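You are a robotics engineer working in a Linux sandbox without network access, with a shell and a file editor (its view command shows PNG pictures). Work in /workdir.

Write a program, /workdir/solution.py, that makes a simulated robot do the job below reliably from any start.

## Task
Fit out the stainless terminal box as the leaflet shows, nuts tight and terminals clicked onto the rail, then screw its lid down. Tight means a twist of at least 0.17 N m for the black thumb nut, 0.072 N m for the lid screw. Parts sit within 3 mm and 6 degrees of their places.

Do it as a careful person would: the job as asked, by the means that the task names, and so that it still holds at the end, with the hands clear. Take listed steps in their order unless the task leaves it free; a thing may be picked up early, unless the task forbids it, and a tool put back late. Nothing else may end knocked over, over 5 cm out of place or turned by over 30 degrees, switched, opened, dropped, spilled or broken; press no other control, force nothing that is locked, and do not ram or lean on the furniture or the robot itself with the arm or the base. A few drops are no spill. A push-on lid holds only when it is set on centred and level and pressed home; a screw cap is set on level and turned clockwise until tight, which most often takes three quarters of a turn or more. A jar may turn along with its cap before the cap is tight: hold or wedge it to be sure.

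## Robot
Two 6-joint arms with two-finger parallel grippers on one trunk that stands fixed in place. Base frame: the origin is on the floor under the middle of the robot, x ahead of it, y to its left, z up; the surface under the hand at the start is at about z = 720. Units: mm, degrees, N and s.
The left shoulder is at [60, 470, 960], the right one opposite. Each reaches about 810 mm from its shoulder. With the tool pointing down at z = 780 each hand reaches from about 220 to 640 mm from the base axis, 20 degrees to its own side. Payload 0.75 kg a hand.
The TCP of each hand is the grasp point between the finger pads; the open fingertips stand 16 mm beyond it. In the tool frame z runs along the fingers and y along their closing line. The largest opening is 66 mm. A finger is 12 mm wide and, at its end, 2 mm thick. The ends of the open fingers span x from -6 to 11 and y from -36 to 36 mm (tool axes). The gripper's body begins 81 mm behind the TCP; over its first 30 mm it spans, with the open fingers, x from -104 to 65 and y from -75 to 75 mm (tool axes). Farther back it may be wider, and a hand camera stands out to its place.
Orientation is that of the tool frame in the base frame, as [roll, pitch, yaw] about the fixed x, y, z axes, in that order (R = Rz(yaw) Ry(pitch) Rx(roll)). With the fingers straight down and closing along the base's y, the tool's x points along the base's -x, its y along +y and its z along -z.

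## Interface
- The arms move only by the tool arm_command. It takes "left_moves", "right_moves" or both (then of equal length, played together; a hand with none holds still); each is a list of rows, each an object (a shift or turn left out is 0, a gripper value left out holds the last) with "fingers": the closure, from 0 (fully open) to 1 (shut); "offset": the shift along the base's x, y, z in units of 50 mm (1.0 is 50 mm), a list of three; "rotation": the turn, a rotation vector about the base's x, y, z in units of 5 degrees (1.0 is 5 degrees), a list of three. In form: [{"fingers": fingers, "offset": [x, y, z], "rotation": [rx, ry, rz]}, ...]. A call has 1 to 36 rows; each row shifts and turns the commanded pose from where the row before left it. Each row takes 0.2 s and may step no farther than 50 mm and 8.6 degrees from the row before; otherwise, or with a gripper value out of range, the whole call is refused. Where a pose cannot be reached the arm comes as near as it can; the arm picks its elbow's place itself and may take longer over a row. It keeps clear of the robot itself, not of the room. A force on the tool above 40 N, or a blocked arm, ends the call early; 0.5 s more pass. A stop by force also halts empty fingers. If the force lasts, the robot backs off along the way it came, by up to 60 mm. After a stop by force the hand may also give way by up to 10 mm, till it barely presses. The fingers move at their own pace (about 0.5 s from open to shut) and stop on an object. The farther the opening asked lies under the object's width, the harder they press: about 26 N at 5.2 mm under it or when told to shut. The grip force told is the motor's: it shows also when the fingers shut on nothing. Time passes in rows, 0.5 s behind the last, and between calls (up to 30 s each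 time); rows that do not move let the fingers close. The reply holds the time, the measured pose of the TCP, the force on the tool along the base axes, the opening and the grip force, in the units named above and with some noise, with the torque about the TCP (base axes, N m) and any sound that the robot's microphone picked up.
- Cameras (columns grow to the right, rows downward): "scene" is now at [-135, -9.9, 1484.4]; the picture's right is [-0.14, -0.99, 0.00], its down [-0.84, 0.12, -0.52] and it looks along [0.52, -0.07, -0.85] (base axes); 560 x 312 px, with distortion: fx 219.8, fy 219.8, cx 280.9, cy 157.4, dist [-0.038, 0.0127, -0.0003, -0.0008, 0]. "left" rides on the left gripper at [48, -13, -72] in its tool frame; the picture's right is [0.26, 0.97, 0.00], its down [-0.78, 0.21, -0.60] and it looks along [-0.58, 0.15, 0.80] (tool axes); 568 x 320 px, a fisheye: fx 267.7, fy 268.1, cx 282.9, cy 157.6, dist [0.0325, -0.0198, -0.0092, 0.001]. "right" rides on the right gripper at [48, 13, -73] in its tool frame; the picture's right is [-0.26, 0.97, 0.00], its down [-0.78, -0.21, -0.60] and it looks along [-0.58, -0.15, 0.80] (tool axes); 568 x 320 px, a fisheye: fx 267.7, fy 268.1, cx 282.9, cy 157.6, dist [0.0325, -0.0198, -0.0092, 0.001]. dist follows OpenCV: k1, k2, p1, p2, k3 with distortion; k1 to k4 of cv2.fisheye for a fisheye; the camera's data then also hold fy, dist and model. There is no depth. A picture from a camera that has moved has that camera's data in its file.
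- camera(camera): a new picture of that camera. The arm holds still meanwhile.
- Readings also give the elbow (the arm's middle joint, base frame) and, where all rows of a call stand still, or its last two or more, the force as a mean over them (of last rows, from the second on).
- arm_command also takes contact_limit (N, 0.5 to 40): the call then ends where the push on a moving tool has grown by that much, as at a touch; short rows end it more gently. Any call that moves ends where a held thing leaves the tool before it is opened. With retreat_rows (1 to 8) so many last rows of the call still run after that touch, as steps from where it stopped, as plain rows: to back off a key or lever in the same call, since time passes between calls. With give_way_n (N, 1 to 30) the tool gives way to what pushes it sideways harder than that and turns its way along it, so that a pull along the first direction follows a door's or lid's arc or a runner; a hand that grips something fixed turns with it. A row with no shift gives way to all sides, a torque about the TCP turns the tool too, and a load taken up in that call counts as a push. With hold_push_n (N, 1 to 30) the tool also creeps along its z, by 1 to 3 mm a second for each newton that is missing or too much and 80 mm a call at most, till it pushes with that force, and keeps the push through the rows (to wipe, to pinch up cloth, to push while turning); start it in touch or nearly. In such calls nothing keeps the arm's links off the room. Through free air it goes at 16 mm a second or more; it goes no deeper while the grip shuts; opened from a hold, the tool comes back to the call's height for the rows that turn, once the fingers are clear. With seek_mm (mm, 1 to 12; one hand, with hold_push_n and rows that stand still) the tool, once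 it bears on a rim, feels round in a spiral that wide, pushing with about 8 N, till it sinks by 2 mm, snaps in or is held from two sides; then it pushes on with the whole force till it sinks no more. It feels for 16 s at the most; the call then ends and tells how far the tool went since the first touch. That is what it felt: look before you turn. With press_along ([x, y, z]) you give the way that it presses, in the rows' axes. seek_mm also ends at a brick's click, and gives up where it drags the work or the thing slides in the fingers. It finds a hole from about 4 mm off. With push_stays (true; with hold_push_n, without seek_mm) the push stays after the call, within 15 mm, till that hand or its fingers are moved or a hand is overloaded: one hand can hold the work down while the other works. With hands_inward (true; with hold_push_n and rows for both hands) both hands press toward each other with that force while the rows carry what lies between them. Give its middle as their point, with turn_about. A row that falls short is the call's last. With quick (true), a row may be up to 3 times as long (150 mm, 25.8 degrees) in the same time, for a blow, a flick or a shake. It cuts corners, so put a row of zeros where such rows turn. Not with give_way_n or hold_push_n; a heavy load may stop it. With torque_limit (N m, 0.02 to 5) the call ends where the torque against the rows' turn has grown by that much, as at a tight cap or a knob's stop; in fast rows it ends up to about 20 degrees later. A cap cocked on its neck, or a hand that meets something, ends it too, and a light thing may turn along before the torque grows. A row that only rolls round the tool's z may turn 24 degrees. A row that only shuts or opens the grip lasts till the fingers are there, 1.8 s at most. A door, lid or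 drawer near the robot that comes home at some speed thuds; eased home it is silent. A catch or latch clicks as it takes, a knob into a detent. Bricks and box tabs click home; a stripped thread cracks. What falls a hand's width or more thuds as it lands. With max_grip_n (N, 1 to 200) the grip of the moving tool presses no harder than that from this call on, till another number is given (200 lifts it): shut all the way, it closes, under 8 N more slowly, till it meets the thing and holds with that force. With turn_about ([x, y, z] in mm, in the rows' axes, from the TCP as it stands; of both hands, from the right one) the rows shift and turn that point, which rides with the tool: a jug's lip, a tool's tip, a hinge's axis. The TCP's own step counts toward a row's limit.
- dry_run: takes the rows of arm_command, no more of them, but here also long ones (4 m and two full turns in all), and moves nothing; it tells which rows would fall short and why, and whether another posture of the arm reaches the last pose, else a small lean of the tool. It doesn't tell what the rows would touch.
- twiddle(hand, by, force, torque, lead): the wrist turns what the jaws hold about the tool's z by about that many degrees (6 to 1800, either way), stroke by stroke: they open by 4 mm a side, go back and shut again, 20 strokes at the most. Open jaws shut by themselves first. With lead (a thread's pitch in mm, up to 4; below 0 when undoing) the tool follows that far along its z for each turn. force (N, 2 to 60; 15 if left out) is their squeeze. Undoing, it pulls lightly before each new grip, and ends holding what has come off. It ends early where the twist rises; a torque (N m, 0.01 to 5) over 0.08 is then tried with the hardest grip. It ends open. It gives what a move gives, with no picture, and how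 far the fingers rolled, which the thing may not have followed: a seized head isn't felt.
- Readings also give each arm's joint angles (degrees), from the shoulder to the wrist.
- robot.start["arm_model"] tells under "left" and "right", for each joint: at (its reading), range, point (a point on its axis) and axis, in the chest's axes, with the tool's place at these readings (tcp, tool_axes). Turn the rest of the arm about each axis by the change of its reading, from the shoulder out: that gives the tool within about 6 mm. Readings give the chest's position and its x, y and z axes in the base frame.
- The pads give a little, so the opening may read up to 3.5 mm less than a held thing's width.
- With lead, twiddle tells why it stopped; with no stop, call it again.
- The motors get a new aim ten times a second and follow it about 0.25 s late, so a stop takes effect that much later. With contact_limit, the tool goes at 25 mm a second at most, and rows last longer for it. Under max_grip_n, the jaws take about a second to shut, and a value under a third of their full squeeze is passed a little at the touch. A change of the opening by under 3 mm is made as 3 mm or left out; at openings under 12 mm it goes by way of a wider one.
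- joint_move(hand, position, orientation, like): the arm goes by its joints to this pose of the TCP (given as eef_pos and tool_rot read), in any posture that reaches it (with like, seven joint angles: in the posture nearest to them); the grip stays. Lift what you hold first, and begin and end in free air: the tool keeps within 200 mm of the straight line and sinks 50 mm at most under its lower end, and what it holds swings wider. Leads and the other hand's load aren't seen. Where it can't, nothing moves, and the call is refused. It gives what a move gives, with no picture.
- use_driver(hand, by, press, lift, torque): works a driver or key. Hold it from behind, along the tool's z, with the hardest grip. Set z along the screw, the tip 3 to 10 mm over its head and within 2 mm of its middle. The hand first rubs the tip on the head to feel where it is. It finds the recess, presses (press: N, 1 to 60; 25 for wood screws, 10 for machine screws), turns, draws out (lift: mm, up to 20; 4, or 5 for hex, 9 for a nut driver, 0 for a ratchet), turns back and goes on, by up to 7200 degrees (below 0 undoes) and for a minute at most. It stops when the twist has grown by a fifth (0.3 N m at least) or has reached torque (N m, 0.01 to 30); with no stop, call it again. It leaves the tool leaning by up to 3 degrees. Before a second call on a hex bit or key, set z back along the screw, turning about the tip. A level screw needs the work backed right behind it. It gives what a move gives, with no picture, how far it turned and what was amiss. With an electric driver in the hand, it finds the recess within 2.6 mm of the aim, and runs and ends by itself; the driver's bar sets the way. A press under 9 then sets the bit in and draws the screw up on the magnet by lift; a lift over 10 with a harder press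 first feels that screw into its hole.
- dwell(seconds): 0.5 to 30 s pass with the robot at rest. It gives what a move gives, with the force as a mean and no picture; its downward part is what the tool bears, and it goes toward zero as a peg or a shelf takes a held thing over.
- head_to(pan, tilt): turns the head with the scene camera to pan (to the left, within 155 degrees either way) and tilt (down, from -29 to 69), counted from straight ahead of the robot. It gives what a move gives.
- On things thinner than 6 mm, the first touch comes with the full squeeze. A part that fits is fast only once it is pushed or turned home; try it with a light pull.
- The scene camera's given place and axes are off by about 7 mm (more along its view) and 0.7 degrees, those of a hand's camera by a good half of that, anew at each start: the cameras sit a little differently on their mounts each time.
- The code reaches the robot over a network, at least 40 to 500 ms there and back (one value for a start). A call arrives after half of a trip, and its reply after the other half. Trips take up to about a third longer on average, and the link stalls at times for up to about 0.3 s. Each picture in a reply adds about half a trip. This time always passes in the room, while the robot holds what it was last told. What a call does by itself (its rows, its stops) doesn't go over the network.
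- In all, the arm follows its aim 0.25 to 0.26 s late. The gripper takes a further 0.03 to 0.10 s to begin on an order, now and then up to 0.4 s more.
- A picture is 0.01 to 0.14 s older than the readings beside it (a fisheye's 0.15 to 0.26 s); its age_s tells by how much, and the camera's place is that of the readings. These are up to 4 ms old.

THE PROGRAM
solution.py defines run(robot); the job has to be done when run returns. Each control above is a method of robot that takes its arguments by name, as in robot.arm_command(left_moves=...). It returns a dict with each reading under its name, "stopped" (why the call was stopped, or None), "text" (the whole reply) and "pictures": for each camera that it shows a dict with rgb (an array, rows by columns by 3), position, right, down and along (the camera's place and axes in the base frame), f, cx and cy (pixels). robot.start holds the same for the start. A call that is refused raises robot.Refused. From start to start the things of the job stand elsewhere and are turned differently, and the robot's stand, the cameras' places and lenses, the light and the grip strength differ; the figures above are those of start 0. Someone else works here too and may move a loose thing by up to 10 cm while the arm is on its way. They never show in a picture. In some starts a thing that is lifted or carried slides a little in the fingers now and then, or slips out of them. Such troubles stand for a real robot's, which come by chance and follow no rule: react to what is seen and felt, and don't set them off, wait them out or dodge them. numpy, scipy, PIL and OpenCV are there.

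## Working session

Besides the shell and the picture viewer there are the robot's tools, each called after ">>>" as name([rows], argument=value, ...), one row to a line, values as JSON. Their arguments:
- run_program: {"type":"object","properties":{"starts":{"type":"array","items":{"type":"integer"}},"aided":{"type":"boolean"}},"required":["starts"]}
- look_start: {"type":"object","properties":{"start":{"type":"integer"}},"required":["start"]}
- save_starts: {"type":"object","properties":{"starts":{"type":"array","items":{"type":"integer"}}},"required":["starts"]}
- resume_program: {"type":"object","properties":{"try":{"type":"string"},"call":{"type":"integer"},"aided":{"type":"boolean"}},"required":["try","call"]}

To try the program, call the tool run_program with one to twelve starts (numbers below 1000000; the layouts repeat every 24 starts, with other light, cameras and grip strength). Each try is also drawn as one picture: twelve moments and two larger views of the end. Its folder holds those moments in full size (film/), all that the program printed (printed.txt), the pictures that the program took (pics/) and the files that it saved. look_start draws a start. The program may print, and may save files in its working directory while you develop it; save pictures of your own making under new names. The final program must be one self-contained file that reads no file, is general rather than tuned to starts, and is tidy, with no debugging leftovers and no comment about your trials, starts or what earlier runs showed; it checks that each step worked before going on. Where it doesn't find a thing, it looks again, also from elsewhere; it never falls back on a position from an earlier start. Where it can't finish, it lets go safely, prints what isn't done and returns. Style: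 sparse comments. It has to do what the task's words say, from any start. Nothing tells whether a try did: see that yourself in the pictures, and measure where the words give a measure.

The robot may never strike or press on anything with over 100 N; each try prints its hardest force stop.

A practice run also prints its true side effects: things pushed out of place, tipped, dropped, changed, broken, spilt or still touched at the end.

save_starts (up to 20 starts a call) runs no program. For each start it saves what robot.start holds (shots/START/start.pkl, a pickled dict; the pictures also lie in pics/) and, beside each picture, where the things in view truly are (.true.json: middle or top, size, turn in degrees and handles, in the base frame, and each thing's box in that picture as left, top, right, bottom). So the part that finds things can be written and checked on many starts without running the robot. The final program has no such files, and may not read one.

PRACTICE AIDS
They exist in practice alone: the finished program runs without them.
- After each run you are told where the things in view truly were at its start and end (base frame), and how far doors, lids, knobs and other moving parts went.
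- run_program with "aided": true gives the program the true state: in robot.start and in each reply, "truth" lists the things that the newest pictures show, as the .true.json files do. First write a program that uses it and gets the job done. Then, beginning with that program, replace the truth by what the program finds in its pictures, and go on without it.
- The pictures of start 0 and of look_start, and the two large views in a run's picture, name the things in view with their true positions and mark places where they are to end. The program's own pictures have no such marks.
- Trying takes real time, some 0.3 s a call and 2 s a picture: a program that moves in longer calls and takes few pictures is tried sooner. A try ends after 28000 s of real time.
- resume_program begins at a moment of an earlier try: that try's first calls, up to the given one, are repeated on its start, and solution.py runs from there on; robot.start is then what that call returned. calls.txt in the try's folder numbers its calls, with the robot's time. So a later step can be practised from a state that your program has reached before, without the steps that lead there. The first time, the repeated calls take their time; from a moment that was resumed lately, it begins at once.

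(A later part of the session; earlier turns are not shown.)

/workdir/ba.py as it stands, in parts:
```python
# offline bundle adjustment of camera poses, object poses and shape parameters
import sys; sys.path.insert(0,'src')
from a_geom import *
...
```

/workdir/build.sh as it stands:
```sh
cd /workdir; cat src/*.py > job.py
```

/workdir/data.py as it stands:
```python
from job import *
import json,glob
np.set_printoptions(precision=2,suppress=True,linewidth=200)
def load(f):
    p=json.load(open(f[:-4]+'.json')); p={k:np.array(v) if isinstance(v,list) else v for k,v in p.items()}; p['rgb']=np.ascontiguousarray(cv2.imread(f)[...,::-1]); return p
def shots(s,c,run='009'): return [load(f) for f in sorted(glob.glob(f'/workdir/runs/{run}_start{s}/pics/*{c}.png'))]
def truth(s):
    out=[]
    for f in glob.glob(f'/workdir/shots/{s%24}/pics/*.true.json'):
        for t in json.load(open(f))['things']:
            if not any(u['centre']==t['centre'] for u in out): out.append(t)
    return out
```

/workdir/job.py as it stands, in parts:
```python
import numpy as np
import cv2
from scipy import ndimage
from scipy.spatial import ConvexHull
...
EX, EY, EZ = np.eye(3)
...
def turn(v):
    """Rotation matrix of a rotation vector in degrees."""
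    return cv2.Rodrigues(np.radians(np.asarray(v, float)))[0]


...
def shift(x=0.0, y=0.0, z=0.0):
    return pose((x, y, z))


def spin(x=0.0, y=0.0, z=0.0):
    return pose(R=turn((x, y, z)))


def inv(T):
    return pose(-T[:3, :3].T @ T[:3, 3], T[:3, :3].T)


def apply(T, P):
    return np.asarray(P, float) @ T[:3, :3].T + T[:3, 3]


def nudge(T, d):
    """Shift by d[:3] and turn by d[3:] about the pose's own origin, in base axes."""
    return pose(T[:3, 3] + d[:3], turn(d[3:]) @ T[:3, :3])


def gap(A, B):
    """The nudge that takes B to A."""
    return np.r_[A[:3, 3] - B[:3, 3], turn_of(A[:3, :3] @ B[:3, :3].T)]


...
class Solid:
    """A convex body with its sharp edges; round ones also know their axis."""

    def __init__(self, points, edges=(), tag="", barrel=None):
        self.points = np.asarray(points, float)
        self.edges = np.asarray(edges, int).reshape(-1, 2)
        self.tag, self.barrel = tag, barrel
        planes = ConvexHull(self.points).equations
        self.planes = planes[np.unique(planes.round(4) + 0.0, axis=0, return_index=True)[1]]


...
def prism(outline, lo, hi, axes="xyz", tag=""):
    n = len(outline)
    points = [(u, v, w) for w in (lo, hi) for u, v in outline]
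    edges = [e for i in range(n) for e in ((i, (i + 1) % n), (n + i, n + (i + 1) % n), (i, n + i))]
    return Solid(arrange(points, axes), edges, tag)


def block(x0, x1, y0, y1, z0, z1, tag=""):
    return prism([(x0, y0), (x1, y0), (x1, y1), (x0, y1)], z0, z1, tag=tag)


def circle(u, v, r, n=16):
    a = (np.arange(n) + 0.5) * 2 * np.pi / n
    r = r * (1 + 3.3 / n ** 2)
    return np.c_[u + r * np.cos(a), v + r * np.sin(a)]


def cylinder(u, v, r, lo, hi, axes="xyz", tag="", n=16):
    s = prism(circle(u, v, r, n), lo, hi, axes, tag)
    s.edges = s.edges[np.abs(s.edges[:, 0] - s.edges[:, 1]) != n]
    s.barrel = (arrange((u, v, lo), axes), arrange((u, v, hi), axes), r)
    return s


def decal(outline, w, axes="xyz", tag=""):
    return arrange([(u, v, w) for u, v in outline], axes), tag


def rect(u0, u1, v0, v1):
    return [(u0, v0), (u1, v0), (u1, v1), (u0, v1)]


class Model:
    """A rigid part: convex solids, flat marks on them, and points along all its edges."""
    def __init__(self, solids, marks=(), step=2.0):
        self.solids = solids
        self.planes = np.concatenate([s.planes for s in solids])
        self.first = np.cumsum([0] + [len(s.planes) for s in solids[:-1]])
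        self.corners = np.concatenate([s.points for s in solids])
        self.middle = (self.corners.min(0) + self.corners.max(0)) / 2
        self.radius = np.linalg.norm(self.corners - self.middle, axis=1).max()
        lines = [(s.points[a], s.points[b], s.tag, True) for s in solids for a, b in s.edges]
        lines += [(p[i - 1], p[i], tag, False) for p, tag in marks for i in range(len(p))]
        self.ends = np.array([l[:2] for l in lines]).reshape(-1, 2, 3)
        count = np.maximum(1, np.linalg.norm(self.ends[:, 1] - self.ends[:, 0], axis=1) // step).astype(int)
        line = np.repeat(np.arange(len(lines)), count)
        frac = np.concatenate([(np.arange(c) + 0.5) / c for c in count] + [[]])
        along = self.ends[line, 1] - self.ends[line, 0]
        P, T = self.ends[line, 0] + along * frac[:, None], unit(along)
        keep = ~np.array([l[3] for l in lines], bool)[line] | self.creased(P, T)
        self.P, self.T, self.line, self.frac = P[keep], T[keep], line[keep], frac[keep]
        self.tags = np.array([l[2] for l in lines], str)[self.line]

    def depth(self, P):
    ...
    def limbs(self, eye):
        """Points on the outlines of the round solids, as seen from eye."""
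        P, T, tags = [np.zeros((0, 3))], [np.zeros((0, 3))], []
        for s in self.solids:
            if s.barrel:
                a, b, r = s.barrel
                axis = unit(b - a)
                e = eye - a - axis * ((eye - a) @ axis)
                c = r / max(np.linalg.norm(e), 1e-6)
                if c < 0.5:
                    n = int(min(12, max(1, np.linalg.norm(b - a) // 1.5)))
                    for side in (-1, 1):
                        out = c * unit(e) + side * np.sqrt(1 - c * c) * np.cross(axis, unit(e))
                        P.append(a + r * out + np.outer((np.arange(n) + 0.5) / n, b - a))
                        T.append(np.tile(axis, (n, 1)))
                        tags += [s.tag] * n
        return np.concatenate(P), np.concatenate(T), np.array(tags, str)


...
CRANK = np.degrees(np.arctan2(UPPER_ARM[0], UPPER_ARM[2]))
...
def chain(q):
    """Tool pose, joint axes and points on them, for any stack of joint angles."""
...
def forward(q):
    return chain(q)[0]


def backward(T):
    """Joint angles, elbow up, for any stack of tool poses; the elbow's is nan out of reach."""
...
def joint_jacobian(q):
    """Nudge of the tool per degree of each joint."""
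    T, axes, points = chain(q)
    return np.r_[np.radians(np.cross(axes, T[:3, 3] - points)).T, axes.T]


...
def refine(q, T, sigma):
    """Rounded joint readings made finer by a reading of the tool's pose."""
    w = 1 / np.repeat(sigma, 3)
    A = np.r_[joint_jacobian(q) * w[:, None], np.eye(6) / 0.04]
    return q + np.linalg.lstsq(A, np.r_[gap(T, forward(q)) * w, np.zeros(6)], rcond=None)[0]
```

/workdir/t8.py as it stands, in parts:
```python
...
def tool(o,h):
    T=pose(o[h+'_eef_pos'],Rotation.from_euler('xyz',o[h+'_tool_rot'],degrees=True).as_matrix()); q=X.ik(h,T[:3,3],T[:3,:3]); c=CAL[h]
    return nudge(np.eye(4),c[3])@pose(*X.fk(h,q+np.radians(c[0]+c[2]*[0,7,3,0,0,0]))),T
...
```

```bash
cd /workdir
cat > src/c_parts.py <<'E'


# ---------------------------------------------------------------- the parts, each in its own frame

SIGNS = (-1, 1)
HALF_TURN = [np.eye(4), spin(z=180)]
ANY_TURN = [spin(z=a) for a in range(0, 360, 15)]


class Grip:
    """Fingers shut along one axis of a part, their tips at a point; any lean about that axis."""

    def __init__(self, point, axis, width, cost=0.0, depths=(0,), final=True, leans=range(0, 360, 5), spare=11):
        self.width, self.cost, self.final, self.opening = width, cost, final, min(64, width + spare)
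        y = np.asarray(axis, float)
        z = -EZ if abs(y[2]) < 0.5 else -EX
        self.tools, self.depths = [], []
        for lean in leans:
            along = turn(y * lean) @ z
            for side in SIGNS:
                R = np.c_[np.cross(side * y, along), side * y, along]
                self.tools += [pose(point + along * d, R) @ inv(pose(TIP)) for d in depths]
                self.depths += [max(depths) - d for d in depths]


class Kind:
    def __init__(self, name, model, rests=((0, 0, 0),), twins=HALF_TURN[:1], grips=(), mass=0.01, spot=None):
        self.name, self.model, self.twins, self.mass, self.spot = name, model, twins, mass, spot
        self.rests = [self.resting(turn(r)) for r in rests]
        self.grips = [g for g in grips for _ in g.tools]
        self.tools = np.array([T for g in grips for T in g.tools])
        self.costs = np.array([g.cost + 0.25 * d for g in grips for d in g.depths])

    def resting(self, R):
        middle = R @ self.model.middle
        return pose((-middle[0], -middle[1], -(self.model.corners @ R[2]).min()), R)


TIP = np.array([3.85, 0.0, 15.3])
STUDS = [(-78, 0), (78, 0)]
LID_HOLES = [(-108, 63), (108, -63), (108, 63), (-108, -63)]
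NOTCHES = (-45, 45)
BOX_TOP, POST_TOP, STUD_TOP, NOTCH_FLOOR = 73.5, 9.0, 30.0, 39.4
PLATE_TOP, RAIL_FLOOR, RAIL_TOP, LID_TOP = 12.0, 13.5, 27.0, 75.0
ROW = ["green", "grey", "grey", "grey", "blue", "blue", "red", "green", "white"]
ROW_PITCH = 13.0


def box_model():
    solids = [block(-120, 120, -75, 75, 0, 2), block(-120, 120, 73.5, 75, 0, BOX_TOP),
              block(-120, 120, -75, -73.5, 0, NOTCH_FLOOR), block(-30, 30, -75, -73.5, NOTCH_FLOOR, BOX_TOP)]
    for a in SIGNS:
        solids += [block(a * 120, a * 118.5, -75, 75, 0, BOX_TOP), block(a * 60, a * 120, -75, -73.5, NOTCH_FLOOR, BOX_TOP),
                   cylinder(a * 78, 0, 3, POST_TOP, STUD_TOP, n=8), cylinder(a * 78, 0, 4.8, 2, POST_TOP, n=8)]
        for b in SIGNS:
            solids += [block(a * 99.3, a * 116.7, b * 54.3, b * 71.7, 60, BOX_TOP),
                       block(a * 121, a * 132.5, b * 45.4, b * 87.5, 0, 13.2), block(a * 90.4, a * 121, b * 76, b * 87.5, 0, 13.2)]
    return Model(solids, [decal(circle(x, y, 2.5, 12), BOX_TOP) for x, y in LID_HOLES], 3)


def rail_model():
    solids = [block(-92, 92, -11.6, 11.6, 0, 1.5), block(-62, -59, -17.2, 17.2, 15, 34)]
    for a in SIGNS:
        solids += [block(-92, 92, a * 11.6, a * 13.1, 0, 13.5), block(-92, 92, a * 11.6, a * 17.5, 13.5, 15)]
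    return Model(solids, [decal(circle(x, y, 3.5), 1.5) for x, y in STUDS], 3)


def leaflet_model():
    up, back = np.array([0.53, 0.848]), np.array([2.0, 0.0])
    cuts = np.linspace(0, 297, 9)
    return Model([prism([a * up, b * up, b * up + back, a * up + back], -210, 210, "xzy") for a, b in zip(cuts, cuts[1:])], step=12)


BOX = Kind("box", box_model())
LEAFLET = Kind("leaflet", leaflet_model())
STRIP = Kind("screw strip", Model([block(-72, 72, -12, 12, 0, 12.5)], step=4), twins=HALF_TURN)
STRIP_TABS = Kind("tabs", Model([block(a * 72, a * 92, -12, 12, 0, 9) for a in SIGNS], step=4))
STAND = Kind("driver stand", Model([block(-16, 16, -16, 16, 6, 78), block(-25, 25, -17, 17, 0, 6)], step=4), twins=HALF_TURN)
DRIVER = Kind("driver", Model([cylinder(0, 0, 17, 108, 228, n=8), cylinder(0, 0, 6, 78, 108, n=8)], step=6))
PLATE = Kind(
    "mounting plate",
    Model([block(-94, 94, -50, 50, 0, 3), block(-35, 35, 33.7, 45.9, 3, 20)],
          [decal(circle(x, y, 3.5), 3) for x, y in STUDS] + [decal(rect(-58.8, 58.8, -40, -28), 3)], 3),
    grips=[Grip((x, 39.8, 8), EY, 12, abs(x) / 10, leans=range(-45, 50, 5)) for x in (-20, 0, 20)],
    mass=0.15, spot=((0, -34, 3), 0))
RAIL = Kind(
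    "rail", rail_model(),
    grips=[Grip((x, 0, 8), EY, 35, abs(x) / 10, leans=range(-50, 55, 5)) for x in (-20, 0, 20)],
    mass=0.06, spot=((-60.5, 0, 29), 2))
LID = Kind(
    "lid",
    Model([block(-124, 124, -79, 79, 0, 10.5), block(-23, 23, -7.5, 7.5, 16, 35.6)],
          [decal(circle(x, y, 2.7), 10.5) for x, y in LID_HOLES] + [decal(rect(a * 35, a * 95.5, -52.2, 52.2), 10.5) for a in SIGNS], 4),
    twins=HALF_TURN, mass=0.3,
    grips=[Grip((0, 0, 21), EY, 15, leans=range(-50, 55, 5)), Grip((0, 0, 22), EX, 46, 1, leans=range(-50, 55, 5))])
TERMINAL = Kind(
    "terminal",
    Model([prism([(-24, 5), (24, 5), (24, 25), (16, 33), (-16, 33), (-24, 25)], -6, 6, "yzx")]
          + [block(-6, 6, a * 24, a * 18.1, 0, 5) for a in SIGNS], step=1.5),
    rests=[(0, 90, 0), (0, 0, 0), (0, 180, 0), (90, 0, 0)], twins=HALF_TURN,
    grips=[Grip((0, 0, 14), EY, 48, depths=(0, 2.5), leans=range(0, 360, 10)),
           Grip((0, 0, 19), EZ, 28, 1, (2.5,), False, range(0, 360, 30)), Grip((0, 0, 19), EX, 12, 1, (3,), False, range(0, 360, 30))])
NUT = Kind(
    "thumb nut", Model([cylinder(0, 0, 12, 16, 28, n=24), cylinder(0, 0, 7, 0, 16)], [decal(circle(0, 0, 3.2), 28)], 1.5),
    rests=[(0, 0, 0), (0, 90, 0), (0, 180, 0)], twins=ANY_TURN,
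    grips=[Grip((0, 0, 22), EY, 24, depths=(3,), leans=range(0, 360, 10))])
ENTRY = Kind(
    "cable entry",
    Model([block(-19, 19, -9, 0, 0, 23.6), block(-14.5, 14.5, 0, 4, 0, 33.6), block(-19, 19, 4, 13, 0, 33.6),
           cylinder(0, 12, 8, -14, -9, "xzy", n=12)], step=1.5),
    rests=[(0, 0, 0), (-90, 0, 0), (0, 90, 0), (0, 180, 0)],
    grips=[Grip((0, -0.5, 14), EY, 27, depths=(2,), leans=range(0, 360, 10)),
           Grip((0, 6, 16), EX, 38, 1, (2,), False, range(0, 360, 10))])
SCREW = Kind(
    "lid screw", Model([cylinder(0, 0, 4, 0, 4, n=12), cylinder(0, 0, 2, -17.5, 0, n=8)], step=1),
    rests=[(0, 83.5, 0)], twins=ANY_TURN, mass=0.002,
    grips=[Grip((0, 0, 2), EY, 8, depths=(-1, 0.5, 2), leans=range(0, 360, 5), spare=10)])
E
cat > src/d_belief.py <<'E'


# ---------------------------------------------------------------- where things are, and how surely

def lever(r):
    """Carries a nudge over to a point that lies r farther on the same body."""
    A = np.eye(6)
    A[:3, 3:] = np.radians(np.cross(np.eye(3), r)).T
    return A


def both(R):
    return np.kron(np.eye(2), R)


def spread(*sigma):
    """Covariance of a nudge from (shift, turn) or from all six deviations."""
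    return np.diag(np.repeat(sigma, 6 // len(sigma)).astype(float) ** 2)


class Belief:
    """A Kalman filter over the errors of all frames: arms, cameras and parts."""

    def __init__(self):
        self.P, self.frames = np.zeros((0, 0)), []

    def add(self, frame):
        self.frames.append(frame)
        self.P = np.pad(self.P, (0, 6))
        return slice(len(self.P) - 6, len(self.P))

    def observe(self, H, information, z):
        PH = self.P @ H.T
        gain = PH @ np.linalg.solve(np.eye(6) + information @ H @ PH, information)
        self.P -= gain @ PH.T
        self.P = (self.P + self.P.T) / 2
        step = gain @ z
        for frame in self.frames:
            frame.correct(step[frame.slot])


class Frame:
    """A pose in its parent's frame; its error is a nudge in the parent's axes."""

    def __init__(self, belief, parent=None, local=np.eye(4), doubt=spread(0, 0)):
        self.belief, self.slot = belief, belief.add(self)
        self.reset(parent, local, doubt)

    def reset(self, parent, local, doubt):
        self.parent, self.local = parent, local
        P = self.belief.P
        P[self.slot] = P[:, self.slot] = 0
        P[self.slot, self.slot] = doubt

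    def loosen(self, doubt):
        self.belief.P[self.slot, self.slot] += doubt

    def correct(self, step):
        self.local = nudge(self.local, step)

    def freedom(self):
        return np.eye(6)

    def pose(self):
        return self.local if self.parent is None else self.parent.pose() @ self.local

    def jacobian(self):
        if self.parent is None:
            return np.zeros((6, len(self.belief.P)))
        T = self.parent.pose()
        J = lever(T[:3, :3] @ self.local[:3, 3]) @ self.parent.jacobian()
        J[:, self.slot] += both(T[:3, :3]) @ self.freedom()
        return J

    def against(self, other):
        """Jacobian of this frame's nudge relative to another frame, in base axes."""
        return self.jacobian() - lever(self.pose()[:3, 3] - other.pose()[:3, 3]) @ other.jacobian()

    def within(self, other):
        return inv(other.pose()) @ self.pose()

    def attach(self, parent, doubt):
        A = both(parent.pose()[:3, :3]).T @ self.against(parent)
        P = self.belief.P
        rows = A @ P
        self.parent, self.local = parent, self.within(parent)
        P[self.slot], P[:, self.slot] = rows, rows.T
        P[self.slot, self.slot] = rows @ A.T + doubt

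    def pin(self, local, *sigma):
        """Takes in that the frame has this local pose, so exactly along each axis."""
        H = np.zeros((6, len(self.belief.P)))
        H[:, self.slot] = np.eye(6)
        self.belief.observe(H, np.linalg.inv(spread(*sigma)), gap(local, self.local))


class Thing(Frame):
    """A part; it has no parent while its place is unknown."""

    def __init__(self, belief, kind, colour):
        super().__init__(belief)
        self.kind, self.model, self.colour = kind, kind.model, colour
        self.fitted = False
        self.shades, self.votes = [], 0.0

    def __str__(self):
        return f"{self.colour} terminal" if self.kind is TERMINAL else self.kind.name

    def middle(self):
        return apply(self.pose(), self.model.middle)

    def forget(self):
        self.reset(None, np.eye(4), spread(0, 0))
        self.fitted, self.votes = False, 0.0
E
cat > src/e_arm.py <<'E'


# ---------------------------------------------------------------- one arm

class Trouble(Exception):
    """A step did not go as it should."""


def finger_solids():
    tip = [(-1.2, 0, 15.3), (8.9, 0, 15.3), (8.9, 1, 15.3), (-1.2, 1, 15.3)]
    waist = [(-17.2, 4.3, -30), (17.7, 4.3, -30), (17.7, 22, -30), (-12, 22, -30)]
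    root = [(-24.5, 7, -55), (-22, 30, -56), (21, 8, -75), (23, 29, -78), (-22, 9.5, -76), (-22, 30, -76)]
    knuckle = [(17.5 + 9 * np.cos(a), y, -48.7 + 9 * np.sin(a)) for a in np.radians([-60, -20, 20, 60, 100]) for y in (4.5, 30)]
    flank = 0.45 * np.array(tip[2]) + 0.55 * np.array(waist[2])
    return [(np.array(tip + waist + [flank]), [(0, 1), (0, 4), (2, 8)]), (np.array(waist + root + knuckle), [])]


@lru_cache(maxsize=8)
def finger_model(width):
    return Model([Solid((P + (0, width / 2, 0)) * (1, side, 1), edges) for P, edges in finger_solids() for side in SIGNS], step=1)


def camera_pose(picture):
    u, _, v = np.linalg.svd(np.c_[picture["right"], picture["down"], picture["along"]])
    return pose(picture["position"], u @ v)


class Joints(Frame):
    """The chain of joints; its errors are the offsets of their readings."""

    def __init__(self, belief, base):
        super().__init__(belief, base, doubt=spread(1.5, 0.6, 0.6, 3, 2.5, 3))
        self.q, self.offset = np.zeros(6), np.zeros(6)

    def set(self, q):
        self.q, self.local = q, forward(q + self.offset)

    def correct(self, step):
        self.offset = self.offset + step
        self.set(self.q)

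    def freedom(self):
        return joint_jacobian(self.q + self.offset)


class Arm:
    """Drives soft joints with friction: a joint stays put until its aim has left a band round it."""

    SAG = np.array([0, 0.14, 0.13, 0.7, 0.43, 0])
    BAND = np.array([0.2, 0.65, 0.42, 0.15, 0.14, 0.3])
    STIFFNESS = np.array([0.5, 2.2, 2.4, 0.35, 0.65, 0.2])
    SLACK = spread(0.3, 0.07)

    def __init__(self, robot, belief, world, side):
        self.robot, self.side = robot, side
        start, left = robot.start, side == "left"
        model = start["arm_model"][side]
        chest = np.array(start["chest position"])
        self.shoulder = chest + model["point"][1]
        self.signs = np.array([-1, 1, 1, -1, 1, -1]) if left else np.ones(6)
        self.home = np.array([35 if left else -35, -25, 105, 0, 85, 0.0])
        picture = start["pictures"][side]
        self.nominal_mount = inv(pose(chest + model["tcp"], np.transpose(model["tool_axes"]))) @ camera_pose(picture)
        self.base = Frame(belief, world, pose(self.shoulder), spread(2.5, 0.35))
        self.joints = Joints(belief, self.base)
        self.tool = Frame(belief, self.joints, doubt=self.SLACK)
        self.camera = Frame(belief, self.tool, self.nominal_mount, spread(2.7, 0.45))
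        self.held, self.load = None, 0.0
        self.lag = np.c_[np.zeros(6), self.BAND]
        self.lag_doubt = np.array([np.diag([0.15, 0.3 * b]) ** 2 for b in self.BAND])
        self.read(start)
        self.aim = self.q + self.sag(self.q)
        self.opening, self.anchored = 66.0, False

    @property
    def q(self):
        return self.joints.q

    def pose(self):
        return self.tool.pose()

    def poses(self, q):
        return self.base.pose() @ forward(q + self.joints.offset) @ self.tool.local

    def solve(self, T):
        return backward(inv(self.base.pose()) @ T @ inv(self.tool.local)) - self.joints.offset

    def read(self, reply):
        side = self.side
        R = Rotation.from_euler("xyz", reply[side + "_tool_rot"], degrees=True).as_matrix()
        q = np.delete(reply[side + "_joint angles"], 2) * self.signs
        self.moved(refine(q, pose(reply[side + "_eef_pos"] - self.shoulder, R), (0.04, 0.03)))
        self.reply, self.width = reply, reply[side + "_gripper_width"]

    def moved(self, q):
        """The part of the tool's error that no offset explains changes with the posture."""
        keep = np.exp(-np.abs(q - self.q).max() / 40)
        P, slot = self.tool.belief.P, self.tool.slot
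        P[slot] *= keep
        P[:, slot] *= keep
        self.tool.loosen((1 - keep ** 2) * self.SLACK)
        self.tool.local = nudge(np.eye(4), keep * gap(self.tool.local, np.eye(4)))
        self.joints.set(q)

    def picture(self):
        picture = self.robot.camera(camera=self.side)["pictures"][self.side]
        self.moved(refine(self.q, shift(*-self.shoulder) @ camera_pose(picture) @ inv(self.nominal_mount), (0.04, 0.01)))
        return picture

    def torques(self, q, force, point):
        """Joint torques (N m) with which the tool puts out a force at a point of its own frame."""
        T, axes, points = chain(q)
        return np.cross(axes, apply(T, point) - points) @ force / 1000

    def sag(self, q):
        T, axes, points = chain(q)
        masses = [(1, 0.8, 0.3 * points[1] + 0.7 * points[2]), (2, 0.74, 0.45 * points[2] + 0.55 * points[3]),
                  (4, 0.3, apply(T, (0, 0, -150))), (5, 0.6, apply(T, (-24, 0, -100)))]
        weight = sum(m * np.cross(axes, c - points)[:, 2] * (np.arange(6) <= j) for j, m, c in masses) * 9.81e-3
        return self.SAG * weight + self.lag[:, 0] + self.torques(q, 9.81 * self.load * EZ, TIP) / self.STIFFNESS

    def closure(self):
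        return float(np.clip(1 - self.opening / 66, 0, 1))

    def rows(self, aims):
        rows, last = [], self.aim
        for aim in aims:
            for n in range(1, 60):
                T = forward(np.linspace(last, aim, n + 1))
                steps = np.array([gap(b, a) for a, b in zip(T, T[1:])])
                if (np.linalg.norm(steps.reshape(-1, 2, 3), axis=2) < (49, 8.4)).all():
                    break
            rows += [{"offset": (d[:3] / 50).tolist(), "rotation": (d[3:] / 5).tolist(), "fingers": self.closure()} for d in steps]
            last = aim
        return rows

    def send(self, aims, **options):
        aims = np.array(aims)
        if not np.isfinite(aims).all():
            raise Trouble("a pose is out of reach")
        aims[:, 2] = np.maximum(aims[:, 2], CRANK + 6)
        rows = self.rows(aims)
        for i in range(0, len(rows), 36):
            reply = self.robot.arm_command(**{self.side + "_moves": rows[i:i + 36]}, **options)
            self.read(reply)
            if reply["stopped"] or "now the measured one" in reply["text"]:
                self.aim, self.anchored = self.q, False
                raise Trouble(reply["stopped"] or "the arm fell short")
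        self.aim = aims[-1]

    def follow(self, path, rest=0, push=None, learn=True):
        """Leads the joints along a path; push is the force to put out at its end."""
        start = last = self.q
        aims, way = [], np.zeros(6)
        for q in path:
            way = np.sign(q - last) * (np.abs(q - last) > 0.03)
            aims.append(q + self.sag(q) + way * self.lag[:, 1])
            last = q
        if push is not None:
            aims.append(aims[-1] + self.torques(last, push, TIP) / self.STIFFNESS)
        self.send(aims + aims[-1:] * rest)
        self.lag_doubt[:, 0, 0] += min(0.25, 0.03 + 0.005 * np.abs(self.q - start).max()) ** 2
        if learn and push is None:
            self.learn(way * (way * (self.q - start) > 0.04), way)

    def learn(self, went, way):
        """Sag and friction of each joint, from how far it came to rest behind its aim."""
        behind = self.aim - self.q - self.sag(self.q)
        for j in range(6):
            h = np.array([1.0, way[j] or np.sign(behind[j])])
            miss = behind[j] - h[1] * self.lag[j, 1]
            if went[j] or miss * h[1] > 0:
                P = self.lag_doubt[j]
                gain = P @ h / (h @ P @ h + 0.09 ** 2)
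                self.lag[j] += gain * np.clip(miss, -1.5, 1.5)
                self.lag_doubt[j] = P - np.outer(gain, h @ P) + np.diag([0, 0.01 ** 2])
        self.lag[:, 1] = np.clip(self.lag[:, 1], 0.4 * self.BAND, 2 * self.BAND)

    def anchor(self):
        """In free air, makes the robot's commanded pose the one that is reckoned with here."""
        aim = self.q + self.sag(self.q)
        T = forward(aim)
        try:
            self.read(self.robot.joint_move(hand=self.side, position=(T[:3, 3] + self.shoulder).tolist(),
                                            orientation=Rotation.from_matrix(T[:3, :3]).as_euler("xyz", degrees=True).tolist()))
        except self.robot.Refused:
            return
        self.aim, self.anchored = aim, True

    def straight(self, T, step=14.0):
        """Joint path along a straight line, eased at both ends."""
        here = self.pose()
        d = gap(T, here)
        n = int(max(np.linalg.norm(d[:3]) / step, np.linalg.norm(d[3:]) / 6)) + 1
        n += n > 1
        return self.solve(np.array([nudge(here, d * f) for f in (1 - np.cos(np.arange(1, n + 1) * np.pi / n)) / 2]))

    def line(self, T, step=14.0, **options):
        self.follow(self.straight(T, step), **options)

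    def settle(self, T, across=0.5, height=1.5, angle=1.0, point=TIP, tries=5):
        """Corrects the pose by the readings; the wrist alone does it where it can, as it steps finest."""
        weight = 1 / np.array([across, across, height, *np.broadcast_to(angle, 3)])
        for attempt in range(tries + 1):
            here = self.pose()
            miss = gap(T @ pose(point), here @ pose(point)) * weight
            if np.abs(miss).max() < 1 or attempt == tries:
                return np.abs(miss).max() < 1
            J = lever(here[:3, :3] @ point) @ both(self.base.pose()[:3, :3]) @ self.joints.freedom() * weight[:, None]
            choices = []
            for free in ([3, 4, 5], [0, 3, 4, 5], [1, 3, 4, 5], [1, 2, 3, 4, 5], list(range(6))):
                A, step = J[:, free], np.zeros(6)
                step[free] = np.linalg.solve(A.T @ A + 0.05 * np.eye(len(free)), A.T @ miss)
                choices.append((np.sum((miss - J @ step) ** 2) + np.sum((0.07 * A) ** 2), step))
            self.follow([self.q + min(choices, key=lambda c: c[0])[1]])

    def jaws(self, opening, **options):
        self.opening = opening
        self.send([self.aim], **options)

    def heard(self, sound):
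        return sound in self.reply["text"].lower()
E
python3 - <<'E'
import re
s=open('/workdir/src/a_geom.py').read()
s=s.replace("import numpy as np\nimport cv2\n","from functools import lru_cache\n\nimport cv2\nimport numpy as np\n")
# tags are not needed
s=s.replace('def __init__(self, points, edges=(), tag="", barrel=None):','def __init__(self, points, edges=()):').replace("self.tag, self.barrel = tag, barrel","self.barrel = None")
s=s.replace(', tag=""','').replace('edges, tag)','edges)').replace(', tag=tag','').replace('axes, tag)','axes)').replace('outline], axes), tag','outline], axes)')
s=s.replace("s.points[b], s.tag, True)","s.points[b], True)").replace("[(p[i - 1], p[i], tag, False) for p, tag in marks","[(p[i - 1], p[i], False) for p in marks").replace("l[3] for l","l[2] for l")
s=s.replace("""        self.P, self.T, self.line, self.frac = P[keep], T[keep], line[keep], frac[keep]
        self.tags = np.array([l[2] for l in lines], str)[self.line]
""","        self.P, self.T = P[keep], T[keep]\n").replace("self.ends","ends")
s=s.replace("P, T, tags = [np.zeros((0, 3))], [np.zeros((0, 3))], []","P, T = [np.zeros((0, 3))], [np.zeros((0, 3))]").replace("                        tags += [s.tag] * n\n","").replace(", np.array(tags, str)","")
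import shutil; shutil.copy('/workdir/src/a_geom.py','/workdir/a_geom.py')
open('/workdir/src/a_geom.py','w').write(s)
E
sed -i "s/import sys; sys.path.insert(0,'src')/import sys/" ba.py; grep -n tag src/a_geom.py; sh build.sh; time python3 -c "
from job import *
print([(k.name,len(k.model.P),len(k.tools)) for k in (BOX,LEAFLET,PLATE,RAIL,LID,TERMINAL,NUT,ENTRY,SCREW)], len(finger_model(66).P))"
```

```text
[('box', 2204, 0), ('leaflet', 240, 0), ('mounting plate', 630, 114), ('rail', 916, 126), ('lid', 712, 84), ('terminal', 286, 192), ('thumb nut', 144, 72), ('cable entry', 502, 144), ('lid screw', 64, 432)] 170
real	0m2.119s
user	0m1.866s
sys	0m0.378s
```

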